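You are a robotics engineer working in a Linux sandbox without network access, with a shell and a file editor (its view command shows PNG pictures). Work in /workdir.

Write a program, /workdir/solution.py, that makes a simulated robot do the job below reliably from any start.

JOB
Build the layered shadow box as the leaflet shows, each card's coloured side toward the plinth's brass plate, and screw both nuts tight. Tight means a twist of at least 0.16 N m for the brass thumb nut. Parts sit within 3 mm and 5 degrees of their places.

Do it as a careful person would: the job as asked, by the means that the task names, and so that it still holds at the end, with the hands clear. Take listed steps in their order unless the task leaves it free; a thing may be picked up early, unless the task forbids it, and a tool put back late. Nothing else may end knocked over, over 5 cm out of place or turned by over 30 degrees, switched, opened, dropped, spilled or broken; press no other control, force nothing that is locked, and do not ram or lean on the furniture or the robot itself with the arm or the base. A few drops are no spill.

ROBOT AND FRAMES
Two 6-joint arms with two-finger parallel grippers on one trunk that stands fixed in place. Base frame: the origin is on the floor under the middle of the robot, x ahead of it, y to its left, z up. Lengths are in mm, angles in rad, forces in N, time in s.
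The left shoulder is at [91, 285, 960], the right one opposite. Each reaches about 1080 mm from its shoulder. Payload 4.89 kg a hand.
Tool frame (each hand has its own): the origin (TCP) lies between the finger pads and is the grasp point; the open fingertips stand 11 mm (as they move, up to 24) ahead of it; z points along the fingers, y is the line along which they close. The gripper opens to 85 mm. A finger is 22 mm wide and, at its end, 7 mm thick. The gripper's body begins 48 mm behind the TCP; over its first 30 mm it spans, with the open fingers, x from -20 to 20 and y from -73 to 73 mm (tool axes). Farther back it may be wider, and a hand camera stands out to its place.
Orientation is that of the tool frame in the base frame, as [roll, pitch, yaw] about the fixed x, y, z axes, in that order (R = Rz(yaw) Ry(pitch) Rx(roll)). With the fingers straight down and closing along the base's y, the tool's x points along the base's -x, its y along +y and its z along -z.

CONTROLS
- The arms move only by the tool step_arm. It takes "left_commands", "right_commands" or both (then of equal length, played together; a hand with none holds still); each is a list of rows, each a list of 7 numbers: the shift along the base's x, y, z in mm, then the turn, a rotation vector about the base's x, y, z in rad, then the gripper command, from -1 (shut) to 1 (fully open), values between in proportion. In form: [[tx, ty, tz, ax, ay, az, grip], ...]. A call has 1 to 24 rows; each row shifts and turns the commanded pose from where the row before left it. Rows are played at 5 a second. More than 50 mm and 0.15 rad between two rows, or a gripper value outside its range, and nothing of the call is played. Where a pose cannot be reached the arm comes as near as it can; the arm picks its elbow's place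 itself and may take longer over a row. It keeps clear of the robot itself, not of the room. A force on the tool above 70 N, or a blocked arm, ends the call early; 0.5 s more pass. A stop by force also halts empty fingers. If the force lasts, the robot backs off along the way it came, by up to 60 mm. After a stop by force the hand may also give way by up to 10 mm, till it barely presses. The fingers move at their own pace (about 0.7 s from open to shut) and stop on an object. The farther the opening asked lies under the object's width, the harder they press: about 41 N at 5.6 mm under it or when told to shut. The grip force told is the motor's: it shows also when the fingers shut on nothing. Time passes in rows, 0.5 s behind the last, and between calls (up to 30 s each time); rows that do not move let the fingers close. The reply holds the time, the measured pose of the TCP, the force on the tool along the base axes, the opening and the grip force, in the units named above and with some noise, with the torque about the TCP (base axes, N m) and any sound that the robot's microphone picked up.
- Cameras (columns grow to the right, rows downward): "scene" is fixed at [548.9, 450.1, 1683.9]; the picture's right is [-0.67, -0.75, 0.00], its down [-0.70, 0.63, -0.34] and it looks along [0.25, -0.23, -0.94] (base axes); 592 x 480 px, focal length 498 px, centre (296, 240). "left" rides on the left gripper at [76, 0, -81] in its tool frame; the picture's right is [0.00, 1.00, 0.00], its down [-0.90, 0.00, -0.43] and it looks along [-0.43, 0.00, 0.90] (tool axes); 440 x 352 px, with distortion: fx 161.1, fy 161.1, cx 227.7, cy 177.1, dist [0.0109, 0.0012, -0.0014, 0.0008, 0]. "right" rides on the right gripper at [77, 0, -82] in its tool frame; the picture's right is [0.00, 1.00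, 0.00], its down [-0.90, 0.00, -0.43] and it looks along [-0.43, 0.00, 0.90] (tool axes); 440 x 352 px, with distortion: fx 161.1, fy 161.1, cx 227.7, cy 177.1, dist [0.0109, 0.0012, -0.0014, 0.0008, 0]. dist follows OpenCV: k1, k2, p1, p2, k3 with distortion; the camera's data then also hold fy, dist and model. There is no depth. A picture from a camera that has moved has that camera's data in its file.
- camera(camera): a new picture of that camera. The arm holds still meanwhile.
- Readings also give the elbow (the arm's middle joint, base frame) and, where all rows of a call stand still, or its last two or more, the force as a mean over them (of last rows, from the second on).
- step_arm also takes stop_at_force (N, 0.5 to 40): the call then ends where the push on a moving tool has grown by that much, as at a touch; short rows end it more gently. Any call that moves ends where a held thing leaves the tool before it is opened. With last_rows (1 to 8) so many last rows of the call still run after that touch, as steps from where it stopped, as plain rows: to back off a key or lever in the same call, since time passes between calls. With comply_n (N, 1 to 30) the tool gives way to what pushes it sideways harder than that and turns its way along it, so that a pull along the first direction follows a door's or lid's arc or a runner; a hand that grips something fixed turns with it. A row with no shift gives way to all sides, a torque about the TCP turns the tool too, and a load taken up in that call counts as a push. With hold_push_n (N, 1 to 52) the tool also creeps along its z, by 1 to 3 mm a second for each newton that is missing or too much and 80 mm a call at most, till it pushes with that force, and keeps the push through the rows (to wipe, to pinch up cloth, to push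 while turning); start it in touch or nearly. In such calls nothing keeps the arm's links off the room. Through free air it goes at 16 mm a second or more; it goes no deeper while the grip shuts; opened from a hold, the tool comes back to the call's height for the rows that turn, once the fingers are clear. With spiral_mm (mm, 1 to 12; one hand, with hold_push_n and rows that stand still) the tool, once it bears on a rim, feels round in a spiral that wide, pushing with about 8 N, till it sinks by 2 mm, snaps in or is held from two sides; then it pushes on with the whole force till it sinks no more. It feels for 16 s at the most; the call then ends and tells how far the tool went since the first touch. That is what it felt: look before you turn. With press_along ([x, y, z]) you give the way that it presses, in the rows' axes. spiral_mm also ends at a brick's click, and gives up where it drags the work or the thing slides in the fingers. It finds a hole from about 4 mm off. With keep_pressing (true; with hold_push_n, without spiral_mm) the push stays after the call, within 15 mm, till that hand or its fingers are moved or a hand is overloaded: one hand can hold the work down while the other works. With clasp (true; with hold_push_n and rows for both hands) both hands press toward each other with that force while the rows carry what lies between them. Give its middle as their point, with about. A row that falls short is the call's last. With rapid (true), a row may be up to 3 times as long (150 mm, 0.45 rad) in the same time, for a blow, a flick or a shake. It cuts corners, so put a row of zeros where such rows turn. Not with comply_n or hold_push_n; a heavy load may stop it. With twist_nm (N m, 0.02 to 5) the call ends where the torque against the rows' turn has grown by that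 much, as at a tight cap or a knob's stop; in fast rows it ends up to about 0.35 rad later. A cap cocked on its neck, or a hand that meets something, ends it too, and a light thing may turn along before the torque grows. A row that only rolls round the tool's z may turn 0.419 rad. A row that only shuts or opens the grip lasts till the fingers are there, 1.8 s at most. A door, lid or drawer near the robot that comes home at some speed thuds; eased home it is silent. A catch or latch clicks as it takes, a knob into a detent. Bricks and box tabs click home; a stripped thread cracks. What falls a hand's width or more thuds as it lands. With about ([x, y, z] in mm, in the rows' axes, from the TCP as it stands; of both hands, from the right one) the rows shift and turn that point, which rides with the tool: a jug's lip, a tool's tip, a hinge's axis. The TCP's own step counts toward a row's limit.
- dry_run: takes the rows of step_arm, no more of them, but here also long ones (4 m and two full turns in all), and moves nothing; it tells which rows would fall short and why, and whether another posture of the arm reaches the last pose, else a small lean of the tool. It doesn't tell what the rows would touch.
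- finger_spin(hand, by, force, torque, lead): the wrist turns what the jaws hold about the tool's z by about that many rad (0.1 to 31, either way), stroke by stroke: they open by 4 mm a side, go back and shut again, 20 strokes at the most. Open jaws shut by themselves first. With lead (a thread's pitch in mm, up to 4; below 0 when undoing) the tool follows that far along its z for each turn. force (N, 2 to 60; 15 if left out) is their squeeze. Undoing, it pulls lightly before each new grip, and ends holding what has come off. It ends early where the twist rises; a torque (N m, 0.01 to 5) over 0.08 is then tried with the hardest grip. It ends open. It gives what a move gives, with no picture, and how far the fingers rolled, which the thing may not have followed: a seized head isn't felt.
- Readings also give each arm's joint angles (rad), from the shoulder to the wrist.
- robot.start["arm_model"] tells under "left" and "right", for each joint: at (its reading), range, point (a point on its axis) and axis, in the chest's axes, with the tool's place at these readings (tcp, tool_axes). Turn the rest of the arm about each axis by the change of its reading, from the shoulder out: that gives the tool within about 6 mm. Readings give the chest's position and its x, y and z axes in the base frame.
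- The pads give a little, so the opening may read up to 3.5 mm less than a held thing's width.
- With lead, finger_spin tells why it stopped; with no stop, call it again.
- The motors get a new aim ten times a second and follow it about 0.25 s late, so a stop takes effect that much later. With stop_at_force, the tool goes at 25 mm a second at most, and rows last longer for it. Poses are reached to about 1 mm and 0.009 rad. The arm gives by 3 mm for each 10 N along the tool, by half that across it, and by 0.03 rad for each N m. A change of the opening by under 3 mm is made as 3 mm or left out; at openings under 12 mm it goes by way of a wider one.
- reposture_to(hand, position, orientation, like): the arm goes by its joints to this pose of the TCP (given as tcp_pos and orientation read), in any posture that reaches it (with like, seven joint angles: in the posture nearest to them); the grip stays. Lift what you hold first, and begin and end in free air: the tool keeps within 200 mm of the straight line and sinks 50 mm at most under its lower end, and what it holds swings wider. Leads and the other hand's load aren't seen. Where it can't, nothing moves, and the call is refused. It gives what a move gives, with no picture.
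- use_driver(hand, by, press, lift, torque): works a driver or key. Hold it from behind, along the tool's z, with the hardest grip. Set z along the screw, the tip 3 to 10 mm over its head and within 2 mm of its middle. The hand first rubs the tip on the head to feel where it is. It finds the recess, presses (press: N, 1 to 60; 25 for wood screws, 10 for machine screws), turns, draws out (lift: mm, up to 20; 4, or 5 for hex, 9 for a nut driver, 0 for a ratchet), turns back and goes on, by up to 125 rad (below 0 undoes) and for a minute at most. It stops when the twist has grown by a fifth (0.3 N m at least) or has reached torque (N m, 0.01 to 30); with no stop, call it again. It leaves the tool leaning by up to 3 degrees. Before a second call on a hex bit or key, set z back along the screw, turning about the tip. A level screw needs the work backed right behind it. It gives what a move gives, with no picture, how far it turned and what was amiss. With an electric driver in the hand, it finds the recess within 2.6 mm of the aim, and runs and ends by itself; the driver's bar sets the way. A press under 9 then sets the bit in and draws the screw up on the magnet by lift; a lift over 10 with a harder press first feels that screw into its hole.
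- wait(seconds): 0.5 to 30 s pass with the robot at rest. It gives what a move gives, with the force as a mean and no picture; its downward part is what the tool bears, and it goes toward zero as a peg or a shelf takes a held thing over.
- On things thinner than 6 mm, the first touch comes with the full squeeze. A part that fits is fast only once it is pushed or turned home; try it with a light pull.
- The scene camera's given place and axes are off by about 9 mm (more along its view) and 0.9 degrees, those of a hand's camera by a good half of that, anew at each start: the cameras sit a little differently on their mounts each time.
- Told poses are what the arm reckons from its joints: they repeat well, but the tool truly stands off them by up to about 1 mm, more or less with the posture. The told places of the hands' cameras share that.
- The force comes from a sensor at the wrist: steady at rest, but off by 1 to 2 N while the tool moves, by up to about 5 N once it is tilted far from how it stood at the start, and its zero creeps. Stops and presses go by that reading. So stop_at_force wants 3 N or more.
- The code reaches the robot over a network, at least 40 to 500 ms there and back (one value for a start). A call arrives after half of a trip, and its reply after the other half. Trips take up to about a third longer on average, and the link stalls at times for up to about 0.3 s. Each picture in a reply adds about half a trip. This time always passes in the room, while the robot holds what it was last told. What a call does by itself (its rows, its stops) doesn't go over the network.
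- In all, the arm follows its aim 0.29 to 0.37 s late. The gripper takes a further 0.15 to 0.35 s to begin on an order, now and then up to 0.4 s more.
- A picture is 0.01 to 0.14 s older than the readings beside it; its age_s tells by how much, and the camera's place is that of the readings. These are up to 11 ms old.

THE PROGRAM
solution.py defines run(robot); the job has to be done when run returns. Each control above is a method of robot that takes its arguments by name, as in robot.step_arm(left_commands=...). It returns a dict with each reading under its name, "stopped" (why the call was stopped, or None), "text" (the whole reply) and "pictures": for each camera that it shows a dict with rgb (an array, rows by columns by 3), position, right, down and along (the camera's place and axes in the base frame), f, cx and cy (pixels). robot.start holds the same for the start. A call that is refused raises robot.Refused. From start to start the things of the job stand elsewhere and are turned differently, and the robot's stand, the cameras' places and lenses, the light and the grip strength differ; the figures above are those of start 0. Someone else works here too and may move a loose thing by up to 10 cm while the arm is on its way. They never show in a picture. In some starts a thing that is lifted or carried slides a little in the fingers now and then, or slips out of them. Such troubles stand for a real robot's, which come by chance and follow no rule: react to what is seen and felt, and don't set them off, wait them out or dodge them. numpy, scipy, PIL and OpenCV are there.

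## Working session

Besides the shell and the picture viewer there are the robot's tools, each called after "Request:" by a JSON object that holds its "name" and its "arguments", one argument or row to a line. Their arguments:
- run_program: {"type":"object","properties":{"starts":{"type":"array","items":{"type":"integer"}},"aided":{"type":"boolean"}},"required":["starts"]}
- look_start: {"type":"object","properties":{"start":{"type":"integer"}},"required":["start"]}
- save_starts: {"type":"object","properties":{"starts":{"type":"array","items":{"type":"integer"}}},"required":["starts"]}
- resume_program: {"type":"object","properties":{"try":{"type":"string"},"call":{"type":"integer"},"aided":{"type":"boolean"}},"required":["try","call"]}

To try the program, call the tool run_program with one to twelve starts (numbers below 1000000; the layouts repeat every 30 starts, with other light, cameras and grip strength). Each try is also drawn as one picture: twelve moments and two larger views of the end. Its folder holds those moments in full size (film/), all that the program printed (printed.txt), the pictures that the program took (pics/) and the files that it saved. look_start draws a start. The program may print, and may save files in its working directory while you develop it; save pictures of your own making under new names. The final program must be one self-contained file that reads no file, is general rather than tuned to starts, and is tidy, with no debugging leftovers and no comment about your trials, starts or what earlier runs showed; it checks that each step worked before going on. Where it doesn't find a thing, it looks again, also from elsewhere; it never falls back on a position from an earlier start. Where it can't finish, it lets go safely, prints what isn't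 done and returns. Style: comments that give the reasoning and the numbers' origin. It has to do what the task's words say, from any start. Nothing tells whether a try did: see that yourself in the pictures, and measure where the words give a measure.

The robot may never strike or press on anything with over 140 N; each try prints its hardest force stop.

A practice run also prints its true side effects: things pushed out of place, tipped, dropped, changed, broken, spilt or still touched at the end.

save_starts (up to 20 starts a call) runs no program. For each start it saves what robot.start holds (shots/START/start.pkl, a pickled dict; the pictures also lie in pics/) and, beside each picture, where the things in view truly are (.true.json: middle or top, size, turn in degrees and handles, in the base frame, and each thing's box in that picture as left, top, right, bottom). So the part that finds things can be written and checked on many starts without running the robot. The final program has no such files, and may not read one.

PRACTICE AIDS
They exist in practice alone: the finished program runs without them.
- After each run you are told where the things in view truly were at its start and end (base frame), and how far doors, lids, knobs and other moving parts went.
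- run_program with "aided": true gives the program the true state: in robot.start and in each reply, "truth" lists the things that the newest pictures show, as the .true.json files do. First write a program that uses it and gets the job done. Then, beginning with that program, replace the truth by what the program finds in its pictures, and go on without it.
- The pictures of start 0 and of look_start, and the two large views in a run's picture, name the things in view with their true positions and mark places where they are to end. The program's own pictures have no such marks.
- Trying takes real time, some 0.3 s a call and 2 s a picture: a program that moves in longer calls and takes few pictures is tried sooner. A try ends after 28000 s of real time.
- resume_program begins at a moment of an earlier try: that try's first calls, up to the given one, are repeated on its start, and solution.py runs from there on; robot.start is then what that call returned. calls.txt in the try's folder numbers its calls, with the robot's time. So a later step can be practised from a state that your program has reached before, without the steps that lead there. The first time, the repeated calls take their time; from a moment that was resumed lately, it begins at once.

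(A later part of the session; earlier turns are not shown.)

```bash
cd /workdir; sed -n 1,430p src/c_job.py
```

```text
# ------------------------------------------------------------------------------- the scene


class World:
    """What is known of the things on the table, and the latest readings."""

    def __init__(self, robot):
        self.robot = robot
        self.readings = robot.start
        self.things = []
        self.built = {}             # parts on the plinth -> their poses in the plinth's frame
        self.left, self.right = Arm(self, "left"), Arm(self, "right")

    def all(self, kind):
        return [thing for thing in self.things if thing.kind == kind]

    def one(self, kind):
        return self.all(kind)[0]

    @property
    def room_wall(self):
        return self.one("table").place[1] + ROOM_WALL if self.all("table") else np.inf

    def family(self, thing):
        """The thing with all that is built on it."""
        return [thing, *self.built] if thing.kind == "plinth" else [thing]

    def astray(self, part):
        """Whether a wall, a card or the roof neither stands on the board nor is built in."""
        return part.kind in SLABS and part not in self.built and (
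            tilt_of(part.pose) > 7 or abs(part.place[2] - self.one("board").place[2]) > 5)

    def put(self, thing, pose):
        """Note a thing's pose; what is built on the plinth goes with the plinth."""
        thing.pose = pose
        if thing.kind == "plinth":
            for part, seat in self.built.items():
                part.pose = pose @ seat

    @contextlib.contextmanager
    def supposing(self, poses):
        """Plan for a while as if these things had these poses."""
        real = {thing: thing.pose for thing in self.things}
        for thing, pose in poses.items():
            self.put(thing, pose)
        try:
            yield
        finally:
            for thing, pose in real.items():
                thing.pose = pose

    def obstacles(self, arm, *without):
        other = (self.right if arm is self.left else self.left).boxes()
        return Boxes.join([Boxes(other.frames[0], other.half + 15)]
                          + [thing.boxes for thing in self.things if thing not in without])


# ------------------------------------------------------------------------------- grasps

OPEN = {"wall": 38.0, "card": 20.0, "roof": 30.0, "nut": 32.0}
AJAR = {**OPEN, "card": 14.0}                                   # to let go between other parts
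WIDE = {"wall": 56.0, "card": 24.0, "roof": 36.0, "nut": 32.0}      # to come from aslant
LIFT = {"wall": 40.0, "card": 26.0, "roof": 30.0, "nut": 25.0}     # clears pin or holder


class Grasps:
    """One way, or an array of ways, to take a part.

    tool: the tool's pose in the part's frame as the part lies.
    hold: the part's pose in the tool's frame once the pads have squared it up.
    width: how thick the part is there, if it is not taken across its top.
    """

    def __init__(self, part, tool, hold, penalty, width=None):
        self.part, self.tool, self.hold, self.penalty = part, tool, hold, penalty
        self.by_top, self.width = width is None, width or GRIP_WIDTH[part.kind]
        self.opening = (OPEN if self.by_top else WIDE)[part.kind]

    def __getitem__(self, index):
        return Grasps(self.part, self.tool[index], self.hold[index], self.penalty[index],
                      None if self.by_top else self.width)

    @property
    def pose(self):
        return self.part.pose @ self.tool

    @property
    def over(self):
        """The tool's pose in the part's frame with the fingers just clear of the part."""
        if not self.by_top:
            return self.tool @ shift(-30 * Z)
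        return self.tool @ self.hold @ shift((36 if self.part.kind == "card" else 50) * Z) @ inv(self.hold)


def top_grasps(part, deeper=0):
    """Grasps across the top of a wall, card or roof.

    The pads lie flat on both faces, so the tool may lean within the part's plane. That
    shortens the reach and keeps the forearm off the room's wall. A card also has 4 degrees
    of play in its holder, and tipping it toward the robot adds reach.
    """
    heading, height, depth, most, offsets, tips = {
        "card": (0, CARD_HEIGHT - 6, 15, 50, range(-45, 46, 15), (0, -3.5, 3.5)),
        "wall": (90, WALL_HEIGHT - 10, 19, 30, (0,), (0,)),
        "roof": (0, CREST_TOP - 12, 11, 20, (0,), (0,))}[part.kind]
    side, lean, offset, tip = np.array(list(itertools.product(
        (0, 180), range(-most, most + 1, 10), offsets, tips)), float).T
    tool = (turn(Z, heading + side) @ shift(offset, 0, height) @ turn(Y, lean) @ DOWN
            @ shift(0, 0, depth + deeper - fingertip(GRIP_WIDTH[part.kind])))
    return Grasps(part, turn(X, tip) @ tool, inv(tool),
                  0.12 * abs(lean) + 0.1 * abs(offset) + abs(tip))


def nut_grasps(nut, heading, lean=0.0, tip=0.0, aside=0.0, depth=6.5):
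    """Grasps across a nut's head.

    The tool leans from the nut's axis about the closing line, and the closing line is tipped
    out of the head's plane, which the squeeze makes good by tipping the nut. The head's
    middle lies `depth` inside the fingertips and `aside` of the pads' middle.
    """
    head = shift(0, 0, NUT_HEAD) @ turn(Z, heading)
    tool = turn(Y, lean) @ DOWN @ shift(-aside, 0, depth - fingertip(GRIP_WIDTH["nut"]))
    penalty = 0.05 * abs(lean) + 0.2 * abs(tip) + 0.2 * abs(aside) + 0.5 * abs(depth - 6.5)
    return Grasps(nut, head @ turn(X, tip) @ tool, inv(head @ tool), penalty + 0 * heading, GRIP_WIDTH["nut"])


def edge_grasps(part, edge, side, offset, lean, tip=0.0, aside=0.0, depth=16.0):
    """Grasps across a slab's faces at one of its edges, numbered round from the top.

    Where there is little room under the edge, the tool is tipped about it, so that one finger
    slips under it like a shovel. `offset` along the edge and `aside` between the pads are
    shares of the room that there is.
    """
    slab, (width, thickness, height) = SLABS[part.kind]
    edge, side = np.floor(edge), np.floor(side)
    along, out = np.where(edge % 2, height, width) / 2, np.where(edge % 2, width, height) / 2
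    rim = slab @ turn(Y, 90 * edge) @ shift(offset * (along - 8), 0, out) @ turn(Y, lean) @ turn(Z, 180 * side) @ DOWN
    corner, tool = shift(0, np.sign(tip) * thickness / 2, 0), shift(0, 0, depth - fingertip(thickness))
    tipped = corner @ turn(X, -tip) @ inv(corner) @ shift(0, aside * (WIDE[part.kind] - thickness) / 2, 0)
    penalty = 0.2 * abs(tip) + 0.08 * abs(lean) + 2 * abs(aside) + 0.6 * (16 - depth) + 5 * (edge > 0)
    return Grasps(part, rim @ tipped @ tool, inv(rim @ tool), penalty, thickness)


def bar_grasps(card, face, side, offset, lean, depth):
    """Grasps across the bar over a card's window, from either face, with one finger in the window."""
    tool = (shift(offset, 0, CARD_HEIGHT - 6) @ turn(X, 90 + 180 * np.floor(face)) @ turn(Z, 180 * np.floor(side))
            @ turn(Y, lean) @ DOWN @ shift(0, 0, depth - fingertip(12)))
    return Grasps(card, tool, inv(tool), 12 + 0.1 * abs(lean) + 0.05 * abs(offset) + (8 - depth), 12.0)


def search(rate, limits, dice, repeats=2):
    """The best (merit, numbers) within these limits. In a tight place the free grasps are few,
    so they are drawn at random, again and again around the best so far."""
    low, high = np.array(limits, float).T
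    numbers = dice.uniform(low, high, (4000, len(low)))
    for spread in (0.12, 0.09, 0.06, 0.04, 0.03, 0.02, 0.01, 0.0):
        merit = rate(*numbers.T)
        elite = numbers[np.argsort(-merit)[:25]]
        around = np.repeat(elite, 16, axis=0)
        around += spread * (high - low) * dice.normal(size=around.shape) * (dice.random(around.shape) < 0.7)
        numbers = np.vstack([elite, np.clip(around, low, high - 1e-6)])
    best = merit.max(), elite[0]
    return max(best, search(rate, limits, dice, repeats - 1), key=first) if repeats and -6 < best[0] < 0 else best


# ------------------------------------------------------------------------------- the job

# How high over its seat a part first meets a rod or a groove, and where it waits to be looked
# at: high enough for a part that has slid by 10 mm in the fingers.
MOUTH = {"wall": ROD_TOP - PLINTH_TOP, "card": WALL_HEIGHT, "roof": 20.0, "nut": 12.0}
HOVER = {kind: height + (9 if kind == "nut" else 16) for kind, height in MOUTH.items()}


def wall_seat(end):
    return shift(end * WALL_X, 0, PLINTH_TOP) @ turn(Z, 90 + 90 * end)


def card_seat(layer):
    return shift(0, GROOVE_PITCH * (3 - layer), PLINTH_TOP)


def nut_seat(end):
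    return shift(end * ROD_X, 0, PLINTH_TOP + WALL_HEIGHT + ROOF_THICKNESS)


ROOF_SEAT = shift(0, 0, PLINTH_TOP + WALL_HEIGHT)
NUT_BITE = 6.0      # how high over the roof a nut takes the thread, whose pitch is 1 mm
TWIST = 0.22        # N m: the 0.16 asked for, with a reserve for the wrist sensor's error
PARK = {"left": shift(500, 370, 1080) @ DOWN, "right": shift(480, -250, 1050) @ DOWN}


def both(one, other):
    """Joint merit of two stages: a fault in either outweighs any ease."""
    faults = np.minimum(one, 0) + np.minimum(other, 0)
    return np.where(faults < 0, faults, one + other)


class Job:
    def __init__(self, robot):
        self.world = World(robot)
        self.arm, self.helper = self.world.left, self.world.right
        self.sight = Sight(self.world)
        self.seats = {}             # parts -> their poses in the plinth's frame
        self.taken_from = {}        # parts -> where they last rested
        self.turns = collections.Counter()      # nuts -> their turns on the rods
        self.misses = []            # tool poses at which a grasp has failed
        self.dice = np.random.default_rng(0)

    @property
    def plinth(self):
        return self.world.one("plinth")

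    # -- choosing

    def rate(self, stages, opening, *ignored):
        """Merit of each of several ways for the left hand, given as arrays of tool poses to
        pass. It is below zero for a way that touches something or is out of reach, and the
        lower the worse, so that a search can climb out."""
        spare = np.min([self.arm.spare(poses) for poses in stages], axis=0)
        gap = np.full(len(spare), -30.0)
        fixed = self.world.obstacles(self.arm, *ignored)
        near = np.flatnonzero(spare > -30)
        for k in range(0, len(near), 200):
            some = near[k:k + 200]
            gap[some] = np.min([self.arm.boxes(poses[some], opening).gap(fixed, 10.0)
                                for poses in stages], axis=0)
        fault = np.minimum(gap - 1.0, 0) + 0.5 * np.minimum(spare, 0)
        ease = 30 + 2 * np.minimum(gap, 3) + 0.5 * gap + 0.35 * np.minimum(spare, 25)
        return np.where(fault < 0, fault, ease)

    def lift(self, grasps):
        """The way that frees the gripped part; one that lies astray may be deep in the box."""
        if self.world.astray(grasps.part):
            return 130 * Z
        return LIFT[grasps.part.kind] * ((grasps.pose @ grasps.hold)[..., :3, 2] if grasps.by_top else Z)

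    def rate_taking(self, grasps):
        part, poses = grasps.part, grasps.pose
        merit = self.rate([poses, part.pose @ grasps.over, shift(self.lift(grasps)) @ poses], grasps.opening, part)
        merit = np.where(merit > 0, np.maximum(merit - grasps.penalty, 0.01 * merit), merit)
        for miss in self.misses:
            merit[(merit > 0) & (norm((poses - miss) * (40, 40, 40, 1), axis=(1, 2)) < 16)] *= 0.6
        return merit

    def rate_fitting(self, part, holds, seat):
        over = shift(HOVER[part.kind] * Z) @ self.plinth.pose @ seat @ inv(holds)
        merit = self.rate([over], OPEN[part.kind], part)
        if part.kind != "card":
            return merit
        lowered = shift(0, 0, -self.room_under(over)) @ over
        return both(merit, np.minimum(self.rate([lowered], AJAR["card"], part), 0))

    def room_under(self, poses):
        """The fingers do not fit between two cards, so they may sink to 3 mm over the walls' tops."""
        tips = (poses @ shift(fingertip(0) * Z))[..., 2, 3] - 11 * abs(poses[..., 2, 0])
        return tips - (self.plinth.pose @ ROOF_SEAT)[2, 3] - 3

    def choose_top_grasp(self, part, seats):
        """The best (merit, grasp, seat) for moving a wall, card or roof to one of the seats."""
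        grasps = top_grasps(part)
        taking = self.rate_taking(grasps)
        options = []
        for seat in seats:
            merit = both(taking, self.rate_fitting(part, grasps.hold, seat))
            options.append((merit.max(), grasps[np.argmax(merit)], seat))
        return max(options, key=first)

    def choose_any_grasp(self, part):
        """The best (merit, grasp) for just picking up a wall, card or roof, however it lies."""
        def rate_edges(*numbers):
            grasps = edge_grasps(part, *numbers)
            clear = gripper_boxes(grasps.opening).at(grasps.tool).gap(SOLIDS[part.kind], 3.0)
            return both(self.rate_taking(grasps), 2 * (clear - 1))

        # Tipped by more than 55 degrees, the pads would push the part out.
        limits = (0, 4), (0, 2), (-1, 1), (-50, 50), (-55, 55), (-1, 1), (6, 16)
        merit, numbers = search(rate_edges, limits, self.dice)
        options = [(merit, edge_grasps(part, *numbers))]
        if part.name in SKYLINES:
            merit, numbers = search(lambda *numbers: self.rate_taking(bar_grasps(part, *numbers)),
                                    ((0, 2), (0, 2), (-36, 36), (-35, 35), (0.4, 8)), self.dice)
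            options.append((merit, bar_grasps(part, *numbers)))
        return max(options, key=first)

    def choose_nut_grasp(self, nut, rests):
        """The best (merit, grasp, rest) for moving a nut to one of the resting poses."""
        def rate_setting(holds):
            return np.array([self.rate([shift(up * Z) @ rest @ inv(holds) for up in (1, 30)], OPEN["nut"], nut)
                             for rest in rests])

        def rate(*numbers):
            grasps = nut_grasps(nut, *numbers)
            taking, setting = self.rate_taking(grasps), np.full(len(numbers[0]), -100.0)
            some = np.argsort(-taking)[:150]
            setting[some] = rate_setting(grasps.hold[some]).max(0)
            return both(taking, setting)

        merit, numbers = search(rate, ((-20, 380), (-170, 170), (-15, 15), (-6, 6), (2, 7.5)), self.dice)
        grasp = nut_grasps(nut, *numbers)
        return merit, grasp, rests[np.argmax(rate_setting(grasp.hold[None]))]

    # -- taking and setting down

    def park(self, arm):
        arm.travel(PARK[arm.hand])

    def grip(self, arm, grasp):
        """Grip the part, after a last look at one that has been out of sight for long."""
        part = grasp.part
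        arm.travel(part.pose @ grasp.over, grasp.opening)
        if not self.world.astray(part) and not self.sight.confirm(part):
            raise Trouble(f"the {part.name} is not where it was")
        arm.settle(part.pose @ grasp.over, fingertip(grasp.width) * Z)
        self.misses.append(grasp.pose)
        way = between(part.pose @ grasp.over, grasp.pose)[0]
        if arm.feel(way, 6) and between(arm.pose, grasp.pose)[0] @ unit(way) > 2:
            raise Trouble(f"the fingers met something on their way to the {part.name}")
        arm.grip(0.0)
        # A part that the pads have to tip holds them apart until it is lifted.
        tip = norm(between(grasp.tool, inv(grasp.hold))[1])
        if not -2 < arm.opening - grasp.width < 2 + 0.35 * tip:
            raise Trouble(f"the fingers closed to {arm.opening:.1f} mm on the {part.name}")
        self.misses.pop()
        arm.load, arm.hold = part, grasp.hold
        proper = part.kind == "nut" or grasp.by_top and not self.world.astray(part)
        arm.first_hold = grasp.hold if proper else None

    def take(self, grasp):
        self.grip(self.arm, grasp)
        self.taken_from[grasp.part], lift = grasp.part.pose, self.lift(grasp)
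        if self.arm.play(self.arm.rows(lift, step=10.0) + self.arm.rows(), stop_at_force=25):
            raise Trouble(f"the {grasp.part.name} is caught on something")

    def hover(self, seat):
        """Bring the load over its seat, and correct by what the cameras show of both."""
        arm = self.arm

        def goal():
            return shift(HOVER[arm.load.kind] * Z) @ self.plinth.pose @ seat @ inv(arm.hold)

        for look in range(4):
            arm.travel(goal())
            if not self.sight.check_load() and look == 0:
                self.sight.find_again(self.plinth, self.plinth.pose)
                continue
            way, spin = between(arm.pose, goal())
            if norm(way * (1, 1, 0.25)) < 3 and norm(spin) < 1.5:
                arm.settle(goal(), arm.hold[:3, 3])
                return
        raise Trouble(f"the {arm.load.name} does not come to rest over its place")

    def off_seat(self, part, seat):
        """The way from the seat to the part."""
        return part.place - (self.plinth.pose @ seat)[:3, 3]

    def lower(self, seat, height, force, speed=25.0):
        """Lower the load to this height over its seat, or until it touches.

        The joints' play lets the tool stray by 2 mm as it starts to sink. So it is steered
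        back between short steps, down to where the load meets its rod or its grooves.
        """
        arm, load = self.arm, self.arm.load
        for _ in range(6):
            off = self.off_seat(load, seat)
            if off[2] > MOUTH[load.kind] + 1 and arm.feel(-off * (1, 1, 0) - 4 * Z, force, speed):
                return
        arm.feel((height - self.off_seat(load, seat)[2]) * Z, force, speed)

    def thread(self, seat, height, enough, force, speed):
        """Lower the load down its rod to this height over its seat. If it stops short of
        `enough`, press lightly and circle until its hole finds the rod."""
        arm, load = self.arm, self.arm.load
        for _ in range(4):
            self.lower(seat, height, force, speed)
            if self.off_seat(load, seat)[2] < enough:
                # The circling may have dragged the plinth along.
                self.world.put(self.plinth, shift(self.off_seat(load, seat) * (1, 1, 0)) @ self.plinth.pose)
                return
            arm.play(arm.rows() * 3, hold_push_n=6, spiral_mm=4 if load.kind == "wall" else 3,
                     press_along=[0, 0, -1])
        raise Trouble(f"the {load.name} does not go onto its rod")

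    def back_off(self, distance=35.0):
        """Draw the hand away: straight up, or by the way that leaves more room."""
        arm, pose = self.arm, self.arm.pose
        behind, home = -pose[:3, 2], unit((Posture(1, pose[None]).shoulder - pose[:3, 3]) * (1, 1, 0))
        ways = distance * unit(np.array([Z] if arm.load else [Z, Z + behind, behind, Z + 0.4 * home]))
        fixed = self.world.obstacles(arm, arm.load)
        merit = []
        for way in ways:
            poses = sweep(pose, shift(way) @ pose, 5.0)[1:]
            room = np.minimum(arm.boxes(poses).gap(fixed, 3.0), arm.spare(poses) + 3)
            merit.append(room.mean() - 0.1 * len(merit))
        arm.follow([shift(ways[np.argmax(merit)]) @ pose], step=15.0)

    def press_home(self, part):
        """Push the part down with the shut fingertips, and feel whether it is in its seat.
        A wall is pushed beside its rod. No part is let go more than 20 mm over its seat."""
        arm, grasps, seat = self.arm, top_grasps(part), self.seats[part]
        self.world.built[part], part.pose = seat, self.plinth.pose @ seat
        top = carry(part.pose, {"wall": (-3, 22, WALL_HEIGHT), "card": (0, 0, CARD_HEIGHT),
                                "roof": (0, 0, CREST_TOP)}[part.kind])
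        poses = np.array([frame(top, pose[:3, 2], pose[:3, 0]) for pose in grasps.pose])
        corners = shift(11 * np.sign(poses[:, 2, 0].round(1)), 0, -fingertip(0))    # the lower one touches
        poses = poses @ corners
        best = np.argmax(self.rate([shift(up * Z) @ poses for up in (8, 28)], 12.0, part) - 3 * grasps.penalty)
        arm.travel(shift(28 * Z) @ poses[best], 0.0)
        arm.feel(-34 * Z, 7, speed=8.0)
        height = (arm.pose @ inv(corners[best]))[2, 3] - top[2]
        if abs(height) > 2.5:
            del self.world.built[part]
            part.pose = shift(max(height, 0) * Z) @ part.pose
        self.back_off()
        return part in self.world.built

    # -- mishaps

    def attempt(self, step, part):
        """Do a step with a part until it works; after a mishap get clear and find the part again."""
        guesses = None
        for _ in range(10):
            try:
                if guesses is not None:
                    self.recover(part, guesses)
                    guesses = None
                return step(part)
            except Slipped as trouble:
                print(f"Looking for it, because {trouble}.")
```

```bash
cd /workdir; sed -n 430,860p src/c_job.py
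```

```text
                print(f"Looking for it, because {trouble}.")
                guesses = self.landings(part)
            except Trouble as trouble:
                print(f"Trying again, because {trouble}.")
                guesses = [part.pose] if guesses is None else guesses
        raise GiveUp(f"ten attempts with the {part.name} have failed")

    def landings(self, part):
        """Where a part may be that has just slipped: back where it was, or in its seat. Of the
        parts that fall from elsewhere, only a nut stays about as it comes down."""
        seats = [self.plinth.pose @ self.seats[part]] if part in self.seats else []
        near = [pose for pose in [self.taken_from[part], *seats] if norm((pose[:3, 3] - part.place)[:2]) < 15
                and part.place[2] - pose[2, 3] < HOVER[part.kind] + 20]
        part.pose = shift((self.world.one("board").place[2] - part.place[2]) * Z) @ part.pose
        return near or [part.pose] * (part.kind == "nut")

    def at_seat(self, part):
        return (part in self.seats and tilt_of(part.pose) < 7
                and norm(self.off_seat(part, self.seats[part]) * (1, 1, 0.2)) < 4)

    def recover(self, part, guesses):
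        arm, world = self.arm, self.world
        if arm.load or self.helper.load:
            self.back_off(15.0)
            return
        arm.grip(max(arm.opening, AJAR[part.kind]))
        self.back_off()
        if part in world.built:
            self.sight.find_again(self.plinth, self.plinth.pose)
            return
        part.pose = guesses[-1] if guesses else part.pose
        if not (self.at_seat(part) and part.kind != "nut"
                and np.isfinite(self.sight.height_over_seat(part, self.seats[part]))):
            world.built.pop(part, None)
            self.park(self.helper)
            self.sight.find_again(part, *guesses)
        if self.at_seat(part) and part.kind != "nut":
            self.press_home(part)

    # -- changing the hold

    def hand_over(self, giver, taker, grasps):
        """Pass the load to the other hand, over the front of the board, by one of these grasps."""
        world, dice, part = self.world, self.dice, giver.load
        self.park(taker)
        # The robot keeps its hands about 40 mm apart.
        giving = gripper_boxes(grasps.opening).at(inv(giver.hold))
        room = gripper_boxes(grasps.opening).at(grasps.tool).gap(giving, 60.0)
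        grasps = grasps[dice.choice(np.flatnonzero(room >= min(room.max(), 48)), 20000)]
        poses = world.one("board").pose @ shift(dice.uniform((-140, -190, 170), (-60, 0, 290), (20000, 3)))
        poses[:, :3, :3] = Rotation.from_quat(dice.normal(size=(20000, 4))).as_matrix()
        poses = poses @ shift(-part.middle)
        giving = poses @ inv(giver.hold)
        stages = {giver: (giving, giving @ shift(-40 * Z)), taker: (poses @ grasps.tool, poses @ grasps.over)}
        merit = np.min([arm.spare(stage) for arm in stages for stage in stages[arm]], axis=0)
        merit = np.where(merit > 8, merit.clip(0, 30) - grasps.penalty
                         - 8 * sum(stages[arm][0][:, 2, 2] for arm in stages), -np.inf)
        best = np.argsort(-merit)[:min(300, np.isfinite(merit).sum())]
        things = self.sight.blinds(part)
        free = ((giver.laden(giving[best], grasps.opening).gap(world.obstacles(giver, part)) > 25)
                & np.all([taker.boxes(stage[best], grasps.opening).gap(things) > 20 for stage in stages[taker]], axis=0)
                & (taker.boxes(stages[taker][0][best], grasps.opening).gap(giver.boxes(giving[best]), 60.0) > 44))
        if not free.any():
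            raise Trouble(f"there is no room to pass the {part.name} from hand to hand")
        choice = dice.choice(best[free][:3])
        giver.travel(giving[choice])
        try:
            self.grip(taker, grasps[choice])
        except Trouble:
            taker.grip(grasps.opening)
            taker.follow([part.pose @ grasps[choice].over], step=15.0)
            raise
        giver.release(grasps.opening)
        giver.follow([giver.pose @ shift(-40 * Z)], step=15.0)

    def show(self, part):
        """Hold the part's front toward the right arm, and let its camera measure the hold."""
        arm = self.arm
        self.park(self.helper)
        poses = self.world.one("board").pose @ shift(-100, -40, 290) @ turn(Z, np.arange(0, 360, 20)) @ DOWN
        facing = (poses @ arm.hold @ SLABS[part.kind][0])[:, :3, 1] @ (0.6, 0.8, 0)
        arm.travel(poses[np.argmax(both(self.rate([poses], OPEN[part.kind], part), 30 + 30 * facing))])
        self.sight.measure_hold()
        self.park(self.helper)

    def fitting_grasps(self, part):
        grasps = top_grasps(part)
        return grasps[self.rate_fitting(part, grasps.hold, self.seats[part]) > 0]

    def helping_grasps(self, part):
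        """Grasps for the right hand that leave room for the left one at the part's top."""
        grasps = edge_grasps(part, *np.array(list(itertools.product(
            range(4), (0, 1), np.linspace(-0.8, 0.8, 7), (-30, 0, 30)))).T)
        fingers = gripper_boxes(grasps.opening)
        left = fingers.at(self.fitting_grasps(part).tool)
        return grasps[np.array([left.gap(fingers.at(tool), 60.0).max() > 50 for tool in grasps.tool])]

    def regrasp(self, part):
        """Measure a makeshift hold. If the part cannot be fitted by it, the right hand takes the
        part, and the left one takes it back by its top."""
        arm, helper = self.arm, self.helper
        for _ in range(3):
            if helper.load:
                self.hand_over(helper, arm, self.fitting_grasps(part))
            self.show(part)
            # The pads lie flat on the part's faces, which tells more than the pictures do.
            tool, top = inv(arm.hold), top_grasps(part).tool[0]
            flat = 1 - abs(top[:3, 1].round())
            hold = inv(frame(*(flat * tool[:3, k] for k in (3, 2, 0))))
            lower = ((top - tool) @ shift(fingertip(0) * Z))[2, 3]
            if (max(map(norm, between(hold, arm.hold))) < 8 and tilt_of(tool) > 120 and lower < 16
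                    and self.rate_fitting(part, hold[None], self.seats[part])[0] > 0):
                arm.hold = arm.first_hold = hold
                return
            self.hand_over(arm, helper, self.helping_grasps(part))
        raise Trouble(f"the {part.name} is still not held by its top")

    # -- walls, cards and roof

    def fit(self, part):
        """Take a wall, a card or the roof to its seat."""
        arm = self.arm
        if part in self.world.built:        # it has slipped right into its seat
            return
        if not (arm.load or self.helper.load):
            seats = [self.seats[part]] + [self.seats[part] @ turn(Z, 180)] * (part.kind == "roof")
            merit, grasp, self.seats[part] = self.choose_top_grasp(part, seats)
            if merit < 0:
                self.park(self.helper)
                merit, grasp = self.choose_any_grasp(part)
            if merit < -1:
                self.sight.find_again(part)     # something else may have passed for it
                raise Trouble(f"the fingers cannot get at the {part.name}")
            self.take(grasp)
        if not arm.load or arm.first_hold is None:
            self.regrasp(part)
        seat = self.seats[part]
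        self.hover(seat)
        if part.kind == "wall":
            # One that stops lower than 20 mm has slid in the fingers or stands on its dowels,
            # and drops home when it is let go.
            self.thread(seat, 1.0, 20.0, 8, 25.0)
        elif part.kind == "roof":
            # Slowly, and not quite down: landing flat on both walls gives a hard knock.
            self.thread(seat, 3.0, 13.0, 5, 6.0)
        else:
            self.lower_card(seat)
        arm.release(AJAR[part.kind])
        part.pose = self.plinth.pose @ seat
        self.back_off()
        # Close to the camera, things look up to 2 mm higher than they are.
        if self.sight.height_over_seat(part, seat) > 2 and not self.press_home(part):
            raise Trouble(f"the {part.name} does not sit in its place")

    def lower_card(self, seat):
        """Lower the card as far as the fingers may go; it slides the last bit down its grooves."""
        arm, over = self.arm, self.arm.pose
        room = self.room_under(over)
        self.lower(seat, self.off_seat(arm.load, seat)[2] - room, 6)
        if over[2, 3] - arm.pose[2, 3] < room - 1.5:
            arm.follow([over], step=10.0)
            raise Trouble(f"the {arm.load.name} does not go into its grooves")

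    # -- the plinth

    def within_reach(self, pose, reserve):
        """Whether all that is left can be fitted to a plinth in this pose, with this reserve."""
        parts = [part for part in self.seats if part not in self.world.built and part.kind != "nut"
                 and self.rate_taking(top_grasps(part)).max() > 0]
        with self.world.supposing({self.plinth: shift(reserve * X) @ pose}):
            return all(self.choose_top_grasp(part, [self.seats[part]])[0] > 0 for part in parts)

    def better_plinth_pose(self):
        """Where the plinth should stand, or None if it stands well enough.

        It has to face roughly toward or away from the robot, for the right hand to see the
        cards go in, and the grooves at its back must be within reach.
        """
        board = self.world.one("board").pose
        now = inv(board) @ self.plinth.pose
        askew = (yaw_of(now) + 90 + 180) % 360 - 180
        if min(abs(askew), 180 - abs(askew)) < 25 and self.within_reach(self.plinth.pose, 3):
            return None
        for x in np.arange(min(now[0, 3], 80), -40, -5):
            pose = board @ shift(x, 0, 0) @ turn(Z, -90 if abs(askew) < 120 else 90)
            if self.within_reach(pose, 14):     # a dragged plinth lags and springs back by up to 10 mm
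                return pose
        raise GiveUp("there is no place for the plinth within reach")

    def plinth_way(self, goal):
        """Plinth poses to the goal: slide to where there is most room, turn, slide on."""
        start, world = self.plinth.pose, self.world
        fixed = Boxes.join([thing.boxes for thing in world.things if thing not in world.built
                            and thing.kind in ("holder", "pin", "card", "wall", "leaflet")])
        ways = []
        for x, y in itertools.product(range(-36, 25, 6), (-6, 0, 6)):
            arrive, leave = start.copy(), shift(x, y, 0) @ goal
            arrive[:3, 3] = leave[:3, 3]
            stops = [start, arrive, leave, goal] if norm(between(start, goal)[1]) > 10 else [start, goal]
            way = np.concatenate([sweep(a, b, 25.0)[1:] for a, b in zip(stops, stops[1:])])
            boxes = SOLIDS["plinth"].at(way)
            # Nudging the loose roof does no harm, as it is looked for again before it is taken.
            room = boxes.gap(fixed, 6.0).min() + 0.3 * boxes.gap(world.one("roof").boxes, 4.0).min()
            ways.append((room - 0.01 * np.hypot(x, y), way))
        return max(ways, key=first)[1]

    def drag_plinth(self, wall):
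        """Slide the plinth to a better place; the wall on its rod and pegs is the handle."""
        arm = self.arm
        for _ in range(4):
            goal = self.better_plinth_pose()
            if goal is None:
                return
            way = self.plinth_way(goal) @ self.world.built[wall]
            grasps = top_grasps(wall, deeper=15)
            reach = np.min([arm.spare(pose @ grasps.tool) for pose in way], axis=0)
            merit = both(self.rate_taking(grasps), np.minimum(reach, 25))
            if merit.max() < 0:
                break
            self.grip(arm, grasps[np.argmax(merit)])
            poses = [arm.pose, *(way @ inv(arm.hold))]
            rows = [row for a, b in zip(poses, poses[1:]) for row in arm.rows(*between(a, b), 6.0, 3.0)]
            arm.play(rows + arm.rows() * 2, stop_at_force=30)
            dragged = arm.pose @ arm.hold @ inv(self.world.built[wall])
            self.world.put(self.plinth, shift(*dragged[:2, 3], goal[2, 3]) @ turn(Z, yaw_of(dragged)))
            arm.release(OPEN["wall"])
            self.back_off(60.0)
            self.sight.find_again(self.plinth, self.plinth.pose)
        if self.better_plinth_pose() is not None:
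            raise GiveUp("the plinth cannot be brought within reach")

    # -- the nuts

    def spin_grasp(self, nut):
        """The best (merit, grasp) along the nut's axis, as turning it needs."""
        grasps = nut_grasps(nut, np.arange(0.0, 360, 10))
        merit = self.rate_taking(grasps) - Posture(1, grasps.pose).roll / 90
        return merit.max(), grasps[np.argmax(merit)]

    def free_spot(self, nut):
        """An open place on the board from which the nut is easy to take."""
        board = self.world.one("board")
        grid = np.array([(x, y) for x in range(-140, 1, 20) for y in range(-220, 221, 20)])
        spots = np.array([board.pose @ shift(x, y, 0) for x, y in grid])
        fixed = self.world.obstacles(self.arm, nut, board, self.world.one("table"))
        room = Boxes.of((-12, 12, -12, 12, 0, 120)).at(spots).gap(fixed, 70.0)
        reach = self.arm.spare(shift(30 * Z) @ spots @ DOWN)
        merit = room + 2 * np.minimum(room, 35) + np.minimum(reach, 40) - 0.1 * norm(grid - (-110, 0), axis=1)
        return spots[np.argmax(merit)]

    def plan_staging(self, nut):
        """The best (merit, grasp, rest) for moving a nut to the open, upright if possible.

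        If the fingers can only get at its underside, it is first laid on its side with its
        top toward the robot, so that the next grasp can stand it up.
        """
        spot = self.free_spot(nut)
        plan = self.choose_nut_grasp(nut, spot @ turn(Z, np.arange(0, 360, 60)))
        if plan[0] < 0 and tilt_of(nut.pose) > 60:
            rolled = turn(Y, -90) @ turn(Z, np.arange(0, 360, 20)) @ shift(-NUT_HEAD * Z)
            plan = self.choose_nut_grasp(nut, spot @ shift(12 * Z) @ rolled)
        return plan

    def rake(self, nut):
        """Draw a nut 45 mm toward the open with one finger of the wide open hand, which reaches
        farther than a grasp does."""
        arm, homeward = self.arm, unit(self.free_spot(nut)[:3, 3] - nut.place)

        def stages(side, *numbers):
            aside = np.sign(side) * (85 - OPEN["nut"]) / 2
            hook = nut_grasps(nut, *numbers).pose @ shift(0, aside, fingertip(OPEN["nut"]) - fingertip(85))
            pull = unit((hook @ shift(0, aside, 0) - hook)[..., :3, 3] * (1, 1, 0))
            return [shift(30 * Z) @ hook, hook, shift(45 * pull) @ hook], pull @ homeward

        def rate(*numbers):
            poses, gain = stages(*numbers)
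            return both(self.rate(poses, 85.0, nut), 30 * (gain - 0.5))

        merit, numbers = search(rate, ((-1, 1), (-20, 380), (-80, 80), (-20, 20), (-6, 6), (1.5, 7.5)), self.dice)
        if merit < -4:      # the hand's boxes have about that much air in their corners
            raise GiveUp("a nut lies where the fingers cannot get at it")
        over, hook, end = stages(*numbers)[0]
        arm.travel(over, 85.0)
        arm.settle(over)
        arm.feel(between(arm.pose, hook)[0], 4, speed=10.0)
        arm.feel(between(hook, end)[0], 6, speed=15.0)
        guess = shift(between(hook, arm.pose)[0] * (1, 1, 0)) @ nut.pose
        self.back_off()
        self.sight.find_again(nut, guess)

    def stage_nut(self, nut):
        """Move a nut that lies askew or in a tight place to the open."""
        merit, grasp, rest = self.plan_staging(nut)
        if merit < 0:
            self.rake(nut)
            return
        self.take(grasp)
        self.arm.travel(shift(25 * Z) @ rest @ inv(grasp.hold))
        self.arm.feel(-24 * Z, 4, speed=15.0)
        self.arm.release(OPEN["nut"] + 4)
        nut.pose = rest
        self.back_off()
        self.sight.find_again(nut, rest)

    def rescue_nuts(self):
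        """Fetch the nuts that can be taken now but that the finished box would shut in."""
        finished = {part: self.plinth.pose @ seat for part, seat in self.seats.items() if part.kind != "nut"}
        for nut in self.world.all("nut"):
            with self.world.supposing(finished):
                later = self.plan_staging(nut)[0]
            if later < 80 and self.plan_staging(nut)[0] > max(later + 4, 70):
                self.attempt(self.stage_nut, nut)

    def spin(self, direction, **options):
        """Turn the nut on its rod of pitch 1 until the robot tells why it stopped; returns
        that and the turns made. One call makes about three turns."""
        turns = 0.0
        for _ in range(4):
            reply = self.world.robot.finger_spin(hand="left", by=31 * direction, lead=direction, **options)
            turns += abs(reply["fingers rolled"]) / (2 * np.pi)
            stopped = self.arm.take(reply)
            if stopped:
                break
        return str(stopped), turns

    def put_on_rod(self, nut):
        arm = self.arm
        if arm.load is None:
            for _ in range(4):
                merit, grasp = self.spin_grasp(nut)
                if merit > 35 and tilt_of(nut.pose) < 8:        # 35 leaves about 2 mm of room
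                    break
                self.stage_nut(nut)
            else:
                raise Trouble("the nut does not come to stand upright")
            self.take(grasp)
        # The nut is round, so the tool may come to the rod with any roll.
        seat = inv(self.plinth.pose) @ shift((self.plinth.pose @ self.seats[nut])[:3, 3])
        self.seats[nut] = seat @ inv(frame(np.zeros(3), Z, (inv(arm.hold) @ inv(DOWN))[:3, 0]))
        self.hover(self.seats[nut])
        self.thread(self.seats[nut], 3.5, NUT_BITE + 2.5, 3, 6.0)
        self.turns[nut] = 0.0

    def fit_nut(self, nut):
        arm = self.arm
        if arm.load is None and self.at_seat(nut):      # an earlier attempt has left it on its rod
            nut.pose = shift(max(NUT_BITE - self.turns[nut], 0) * Z) @ self.plinth.pose @ self.seats[nut]
            self.grip(arm, self.spin_grasp(nut)[1])
        else:
            self.put_on_rod(nut)
        arm.load = None
        stopped, turns = self.spin(1, force=15, torque=TWIST)
        self.turns[nut] += turns
        arm.asked = OPEN["nut"]
        if "torque asked for" not in stopped or arm.opening < GRIP_WIDTH["nut"]:
            raise Trouble("the nut has not come tight")
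        if self.turns[nut] < NUT_BITE - 1.5:
            self.spin(-1, force=30)
            arm.grip(0.0)
            arm.load = nut
            raise Trouble("the nut jammed before it was down")
        self.world.built[nut], nut.pose = self.seats[nut], self.plinth.pose @ self.seats[nut]
        self.back_off()

    # -- all of it

    def build(self):
        world, sight = self.world, self.sight
        self.park(self.helper)
        sight.survey()
        shoulder = Posture(1, DOWN[None]).shoulder
        ends = sorted((1, -1), key=lambda e: norm((self.plinth.pose @ wall_seat(e))[:3, 3] - shoulder))
        walls = sorted(world.all("wall"), key=lambda wall: wall.place[0])
        cards = sorted(world.all("card"), key=lambda card: LAYERS.index(card.name))
        self.seats = {**{wall: wall_seat(end) for wall, end in zip(walls, ends)},
                      **{card: card_seat(layer) for layer, card in enumerate(cards)},
                      world.one("roof"): ROOF_SEAT}
        self.rescue_nuts()
        self.attempt(self.fit, walls[0])
        self.attempt(self.drag_plinth, walls[0])
        self.attempt(self.fit, walls[1])
        sight.calibrate_right([sight.watch()])
        for card in cards:
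            self.attempt(self.fit, card)
        self.park(self.helper)
        sight.find_nuts([], 12)
        self.rescue_nuts()
        self.attempt(self.fit, world.one("roof"))
        self.park(self.helper)
        sight.find_nuts([], 12)
        for nut, end in zip(world.all("nut"), ends):
            self.seats[nut] = nut_seat(end)
            self.attempt(self.fit_nut, nut)
        if len(world.all("nut")) < 2:
            raise GiveUp("a nut is nowhere to be seen")

    def withdraw(self):
        """Set down what a hand still holds, and take both hands clear of the work."""
        arm = self.arm
        with contextlib.suppress(Trouble):
            if arm.load:
                arm.travel(shift(LIFT[arm.load.kind] * Z) @ self.taken_from[arm.load] @ inv(arm.hold))
        for hand in (self.helper, arm):
            with contextlib.suppress(Trouble):
                if hand.load:
                    hand.feel(-300 * Z, 4)
                    hand.release(OPEN[hand.load.kind])
                    hand.follow([hand.pose @ shift(-30 * Z)], step=15.0)
            with contextlib.suppress(Trouble):
                self.park(hand)


def run(robot):
    job = Job(robot)
    try:
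        job.build()
    except (GiveUp, Trouble, robot.Refused) as reason:
        left = collections.Counter(("wall", "wall", *LAYERS, "roof", "nut", "nut"))
        left.subtract(part.name for part in job.world.built)
        print(f"Stopped, because {reason}. Not fitted: {', '.join(left.elements())}.")
    else:
        print("The shadow box is built and both nuts are tight.")
    job.withdraw()
```

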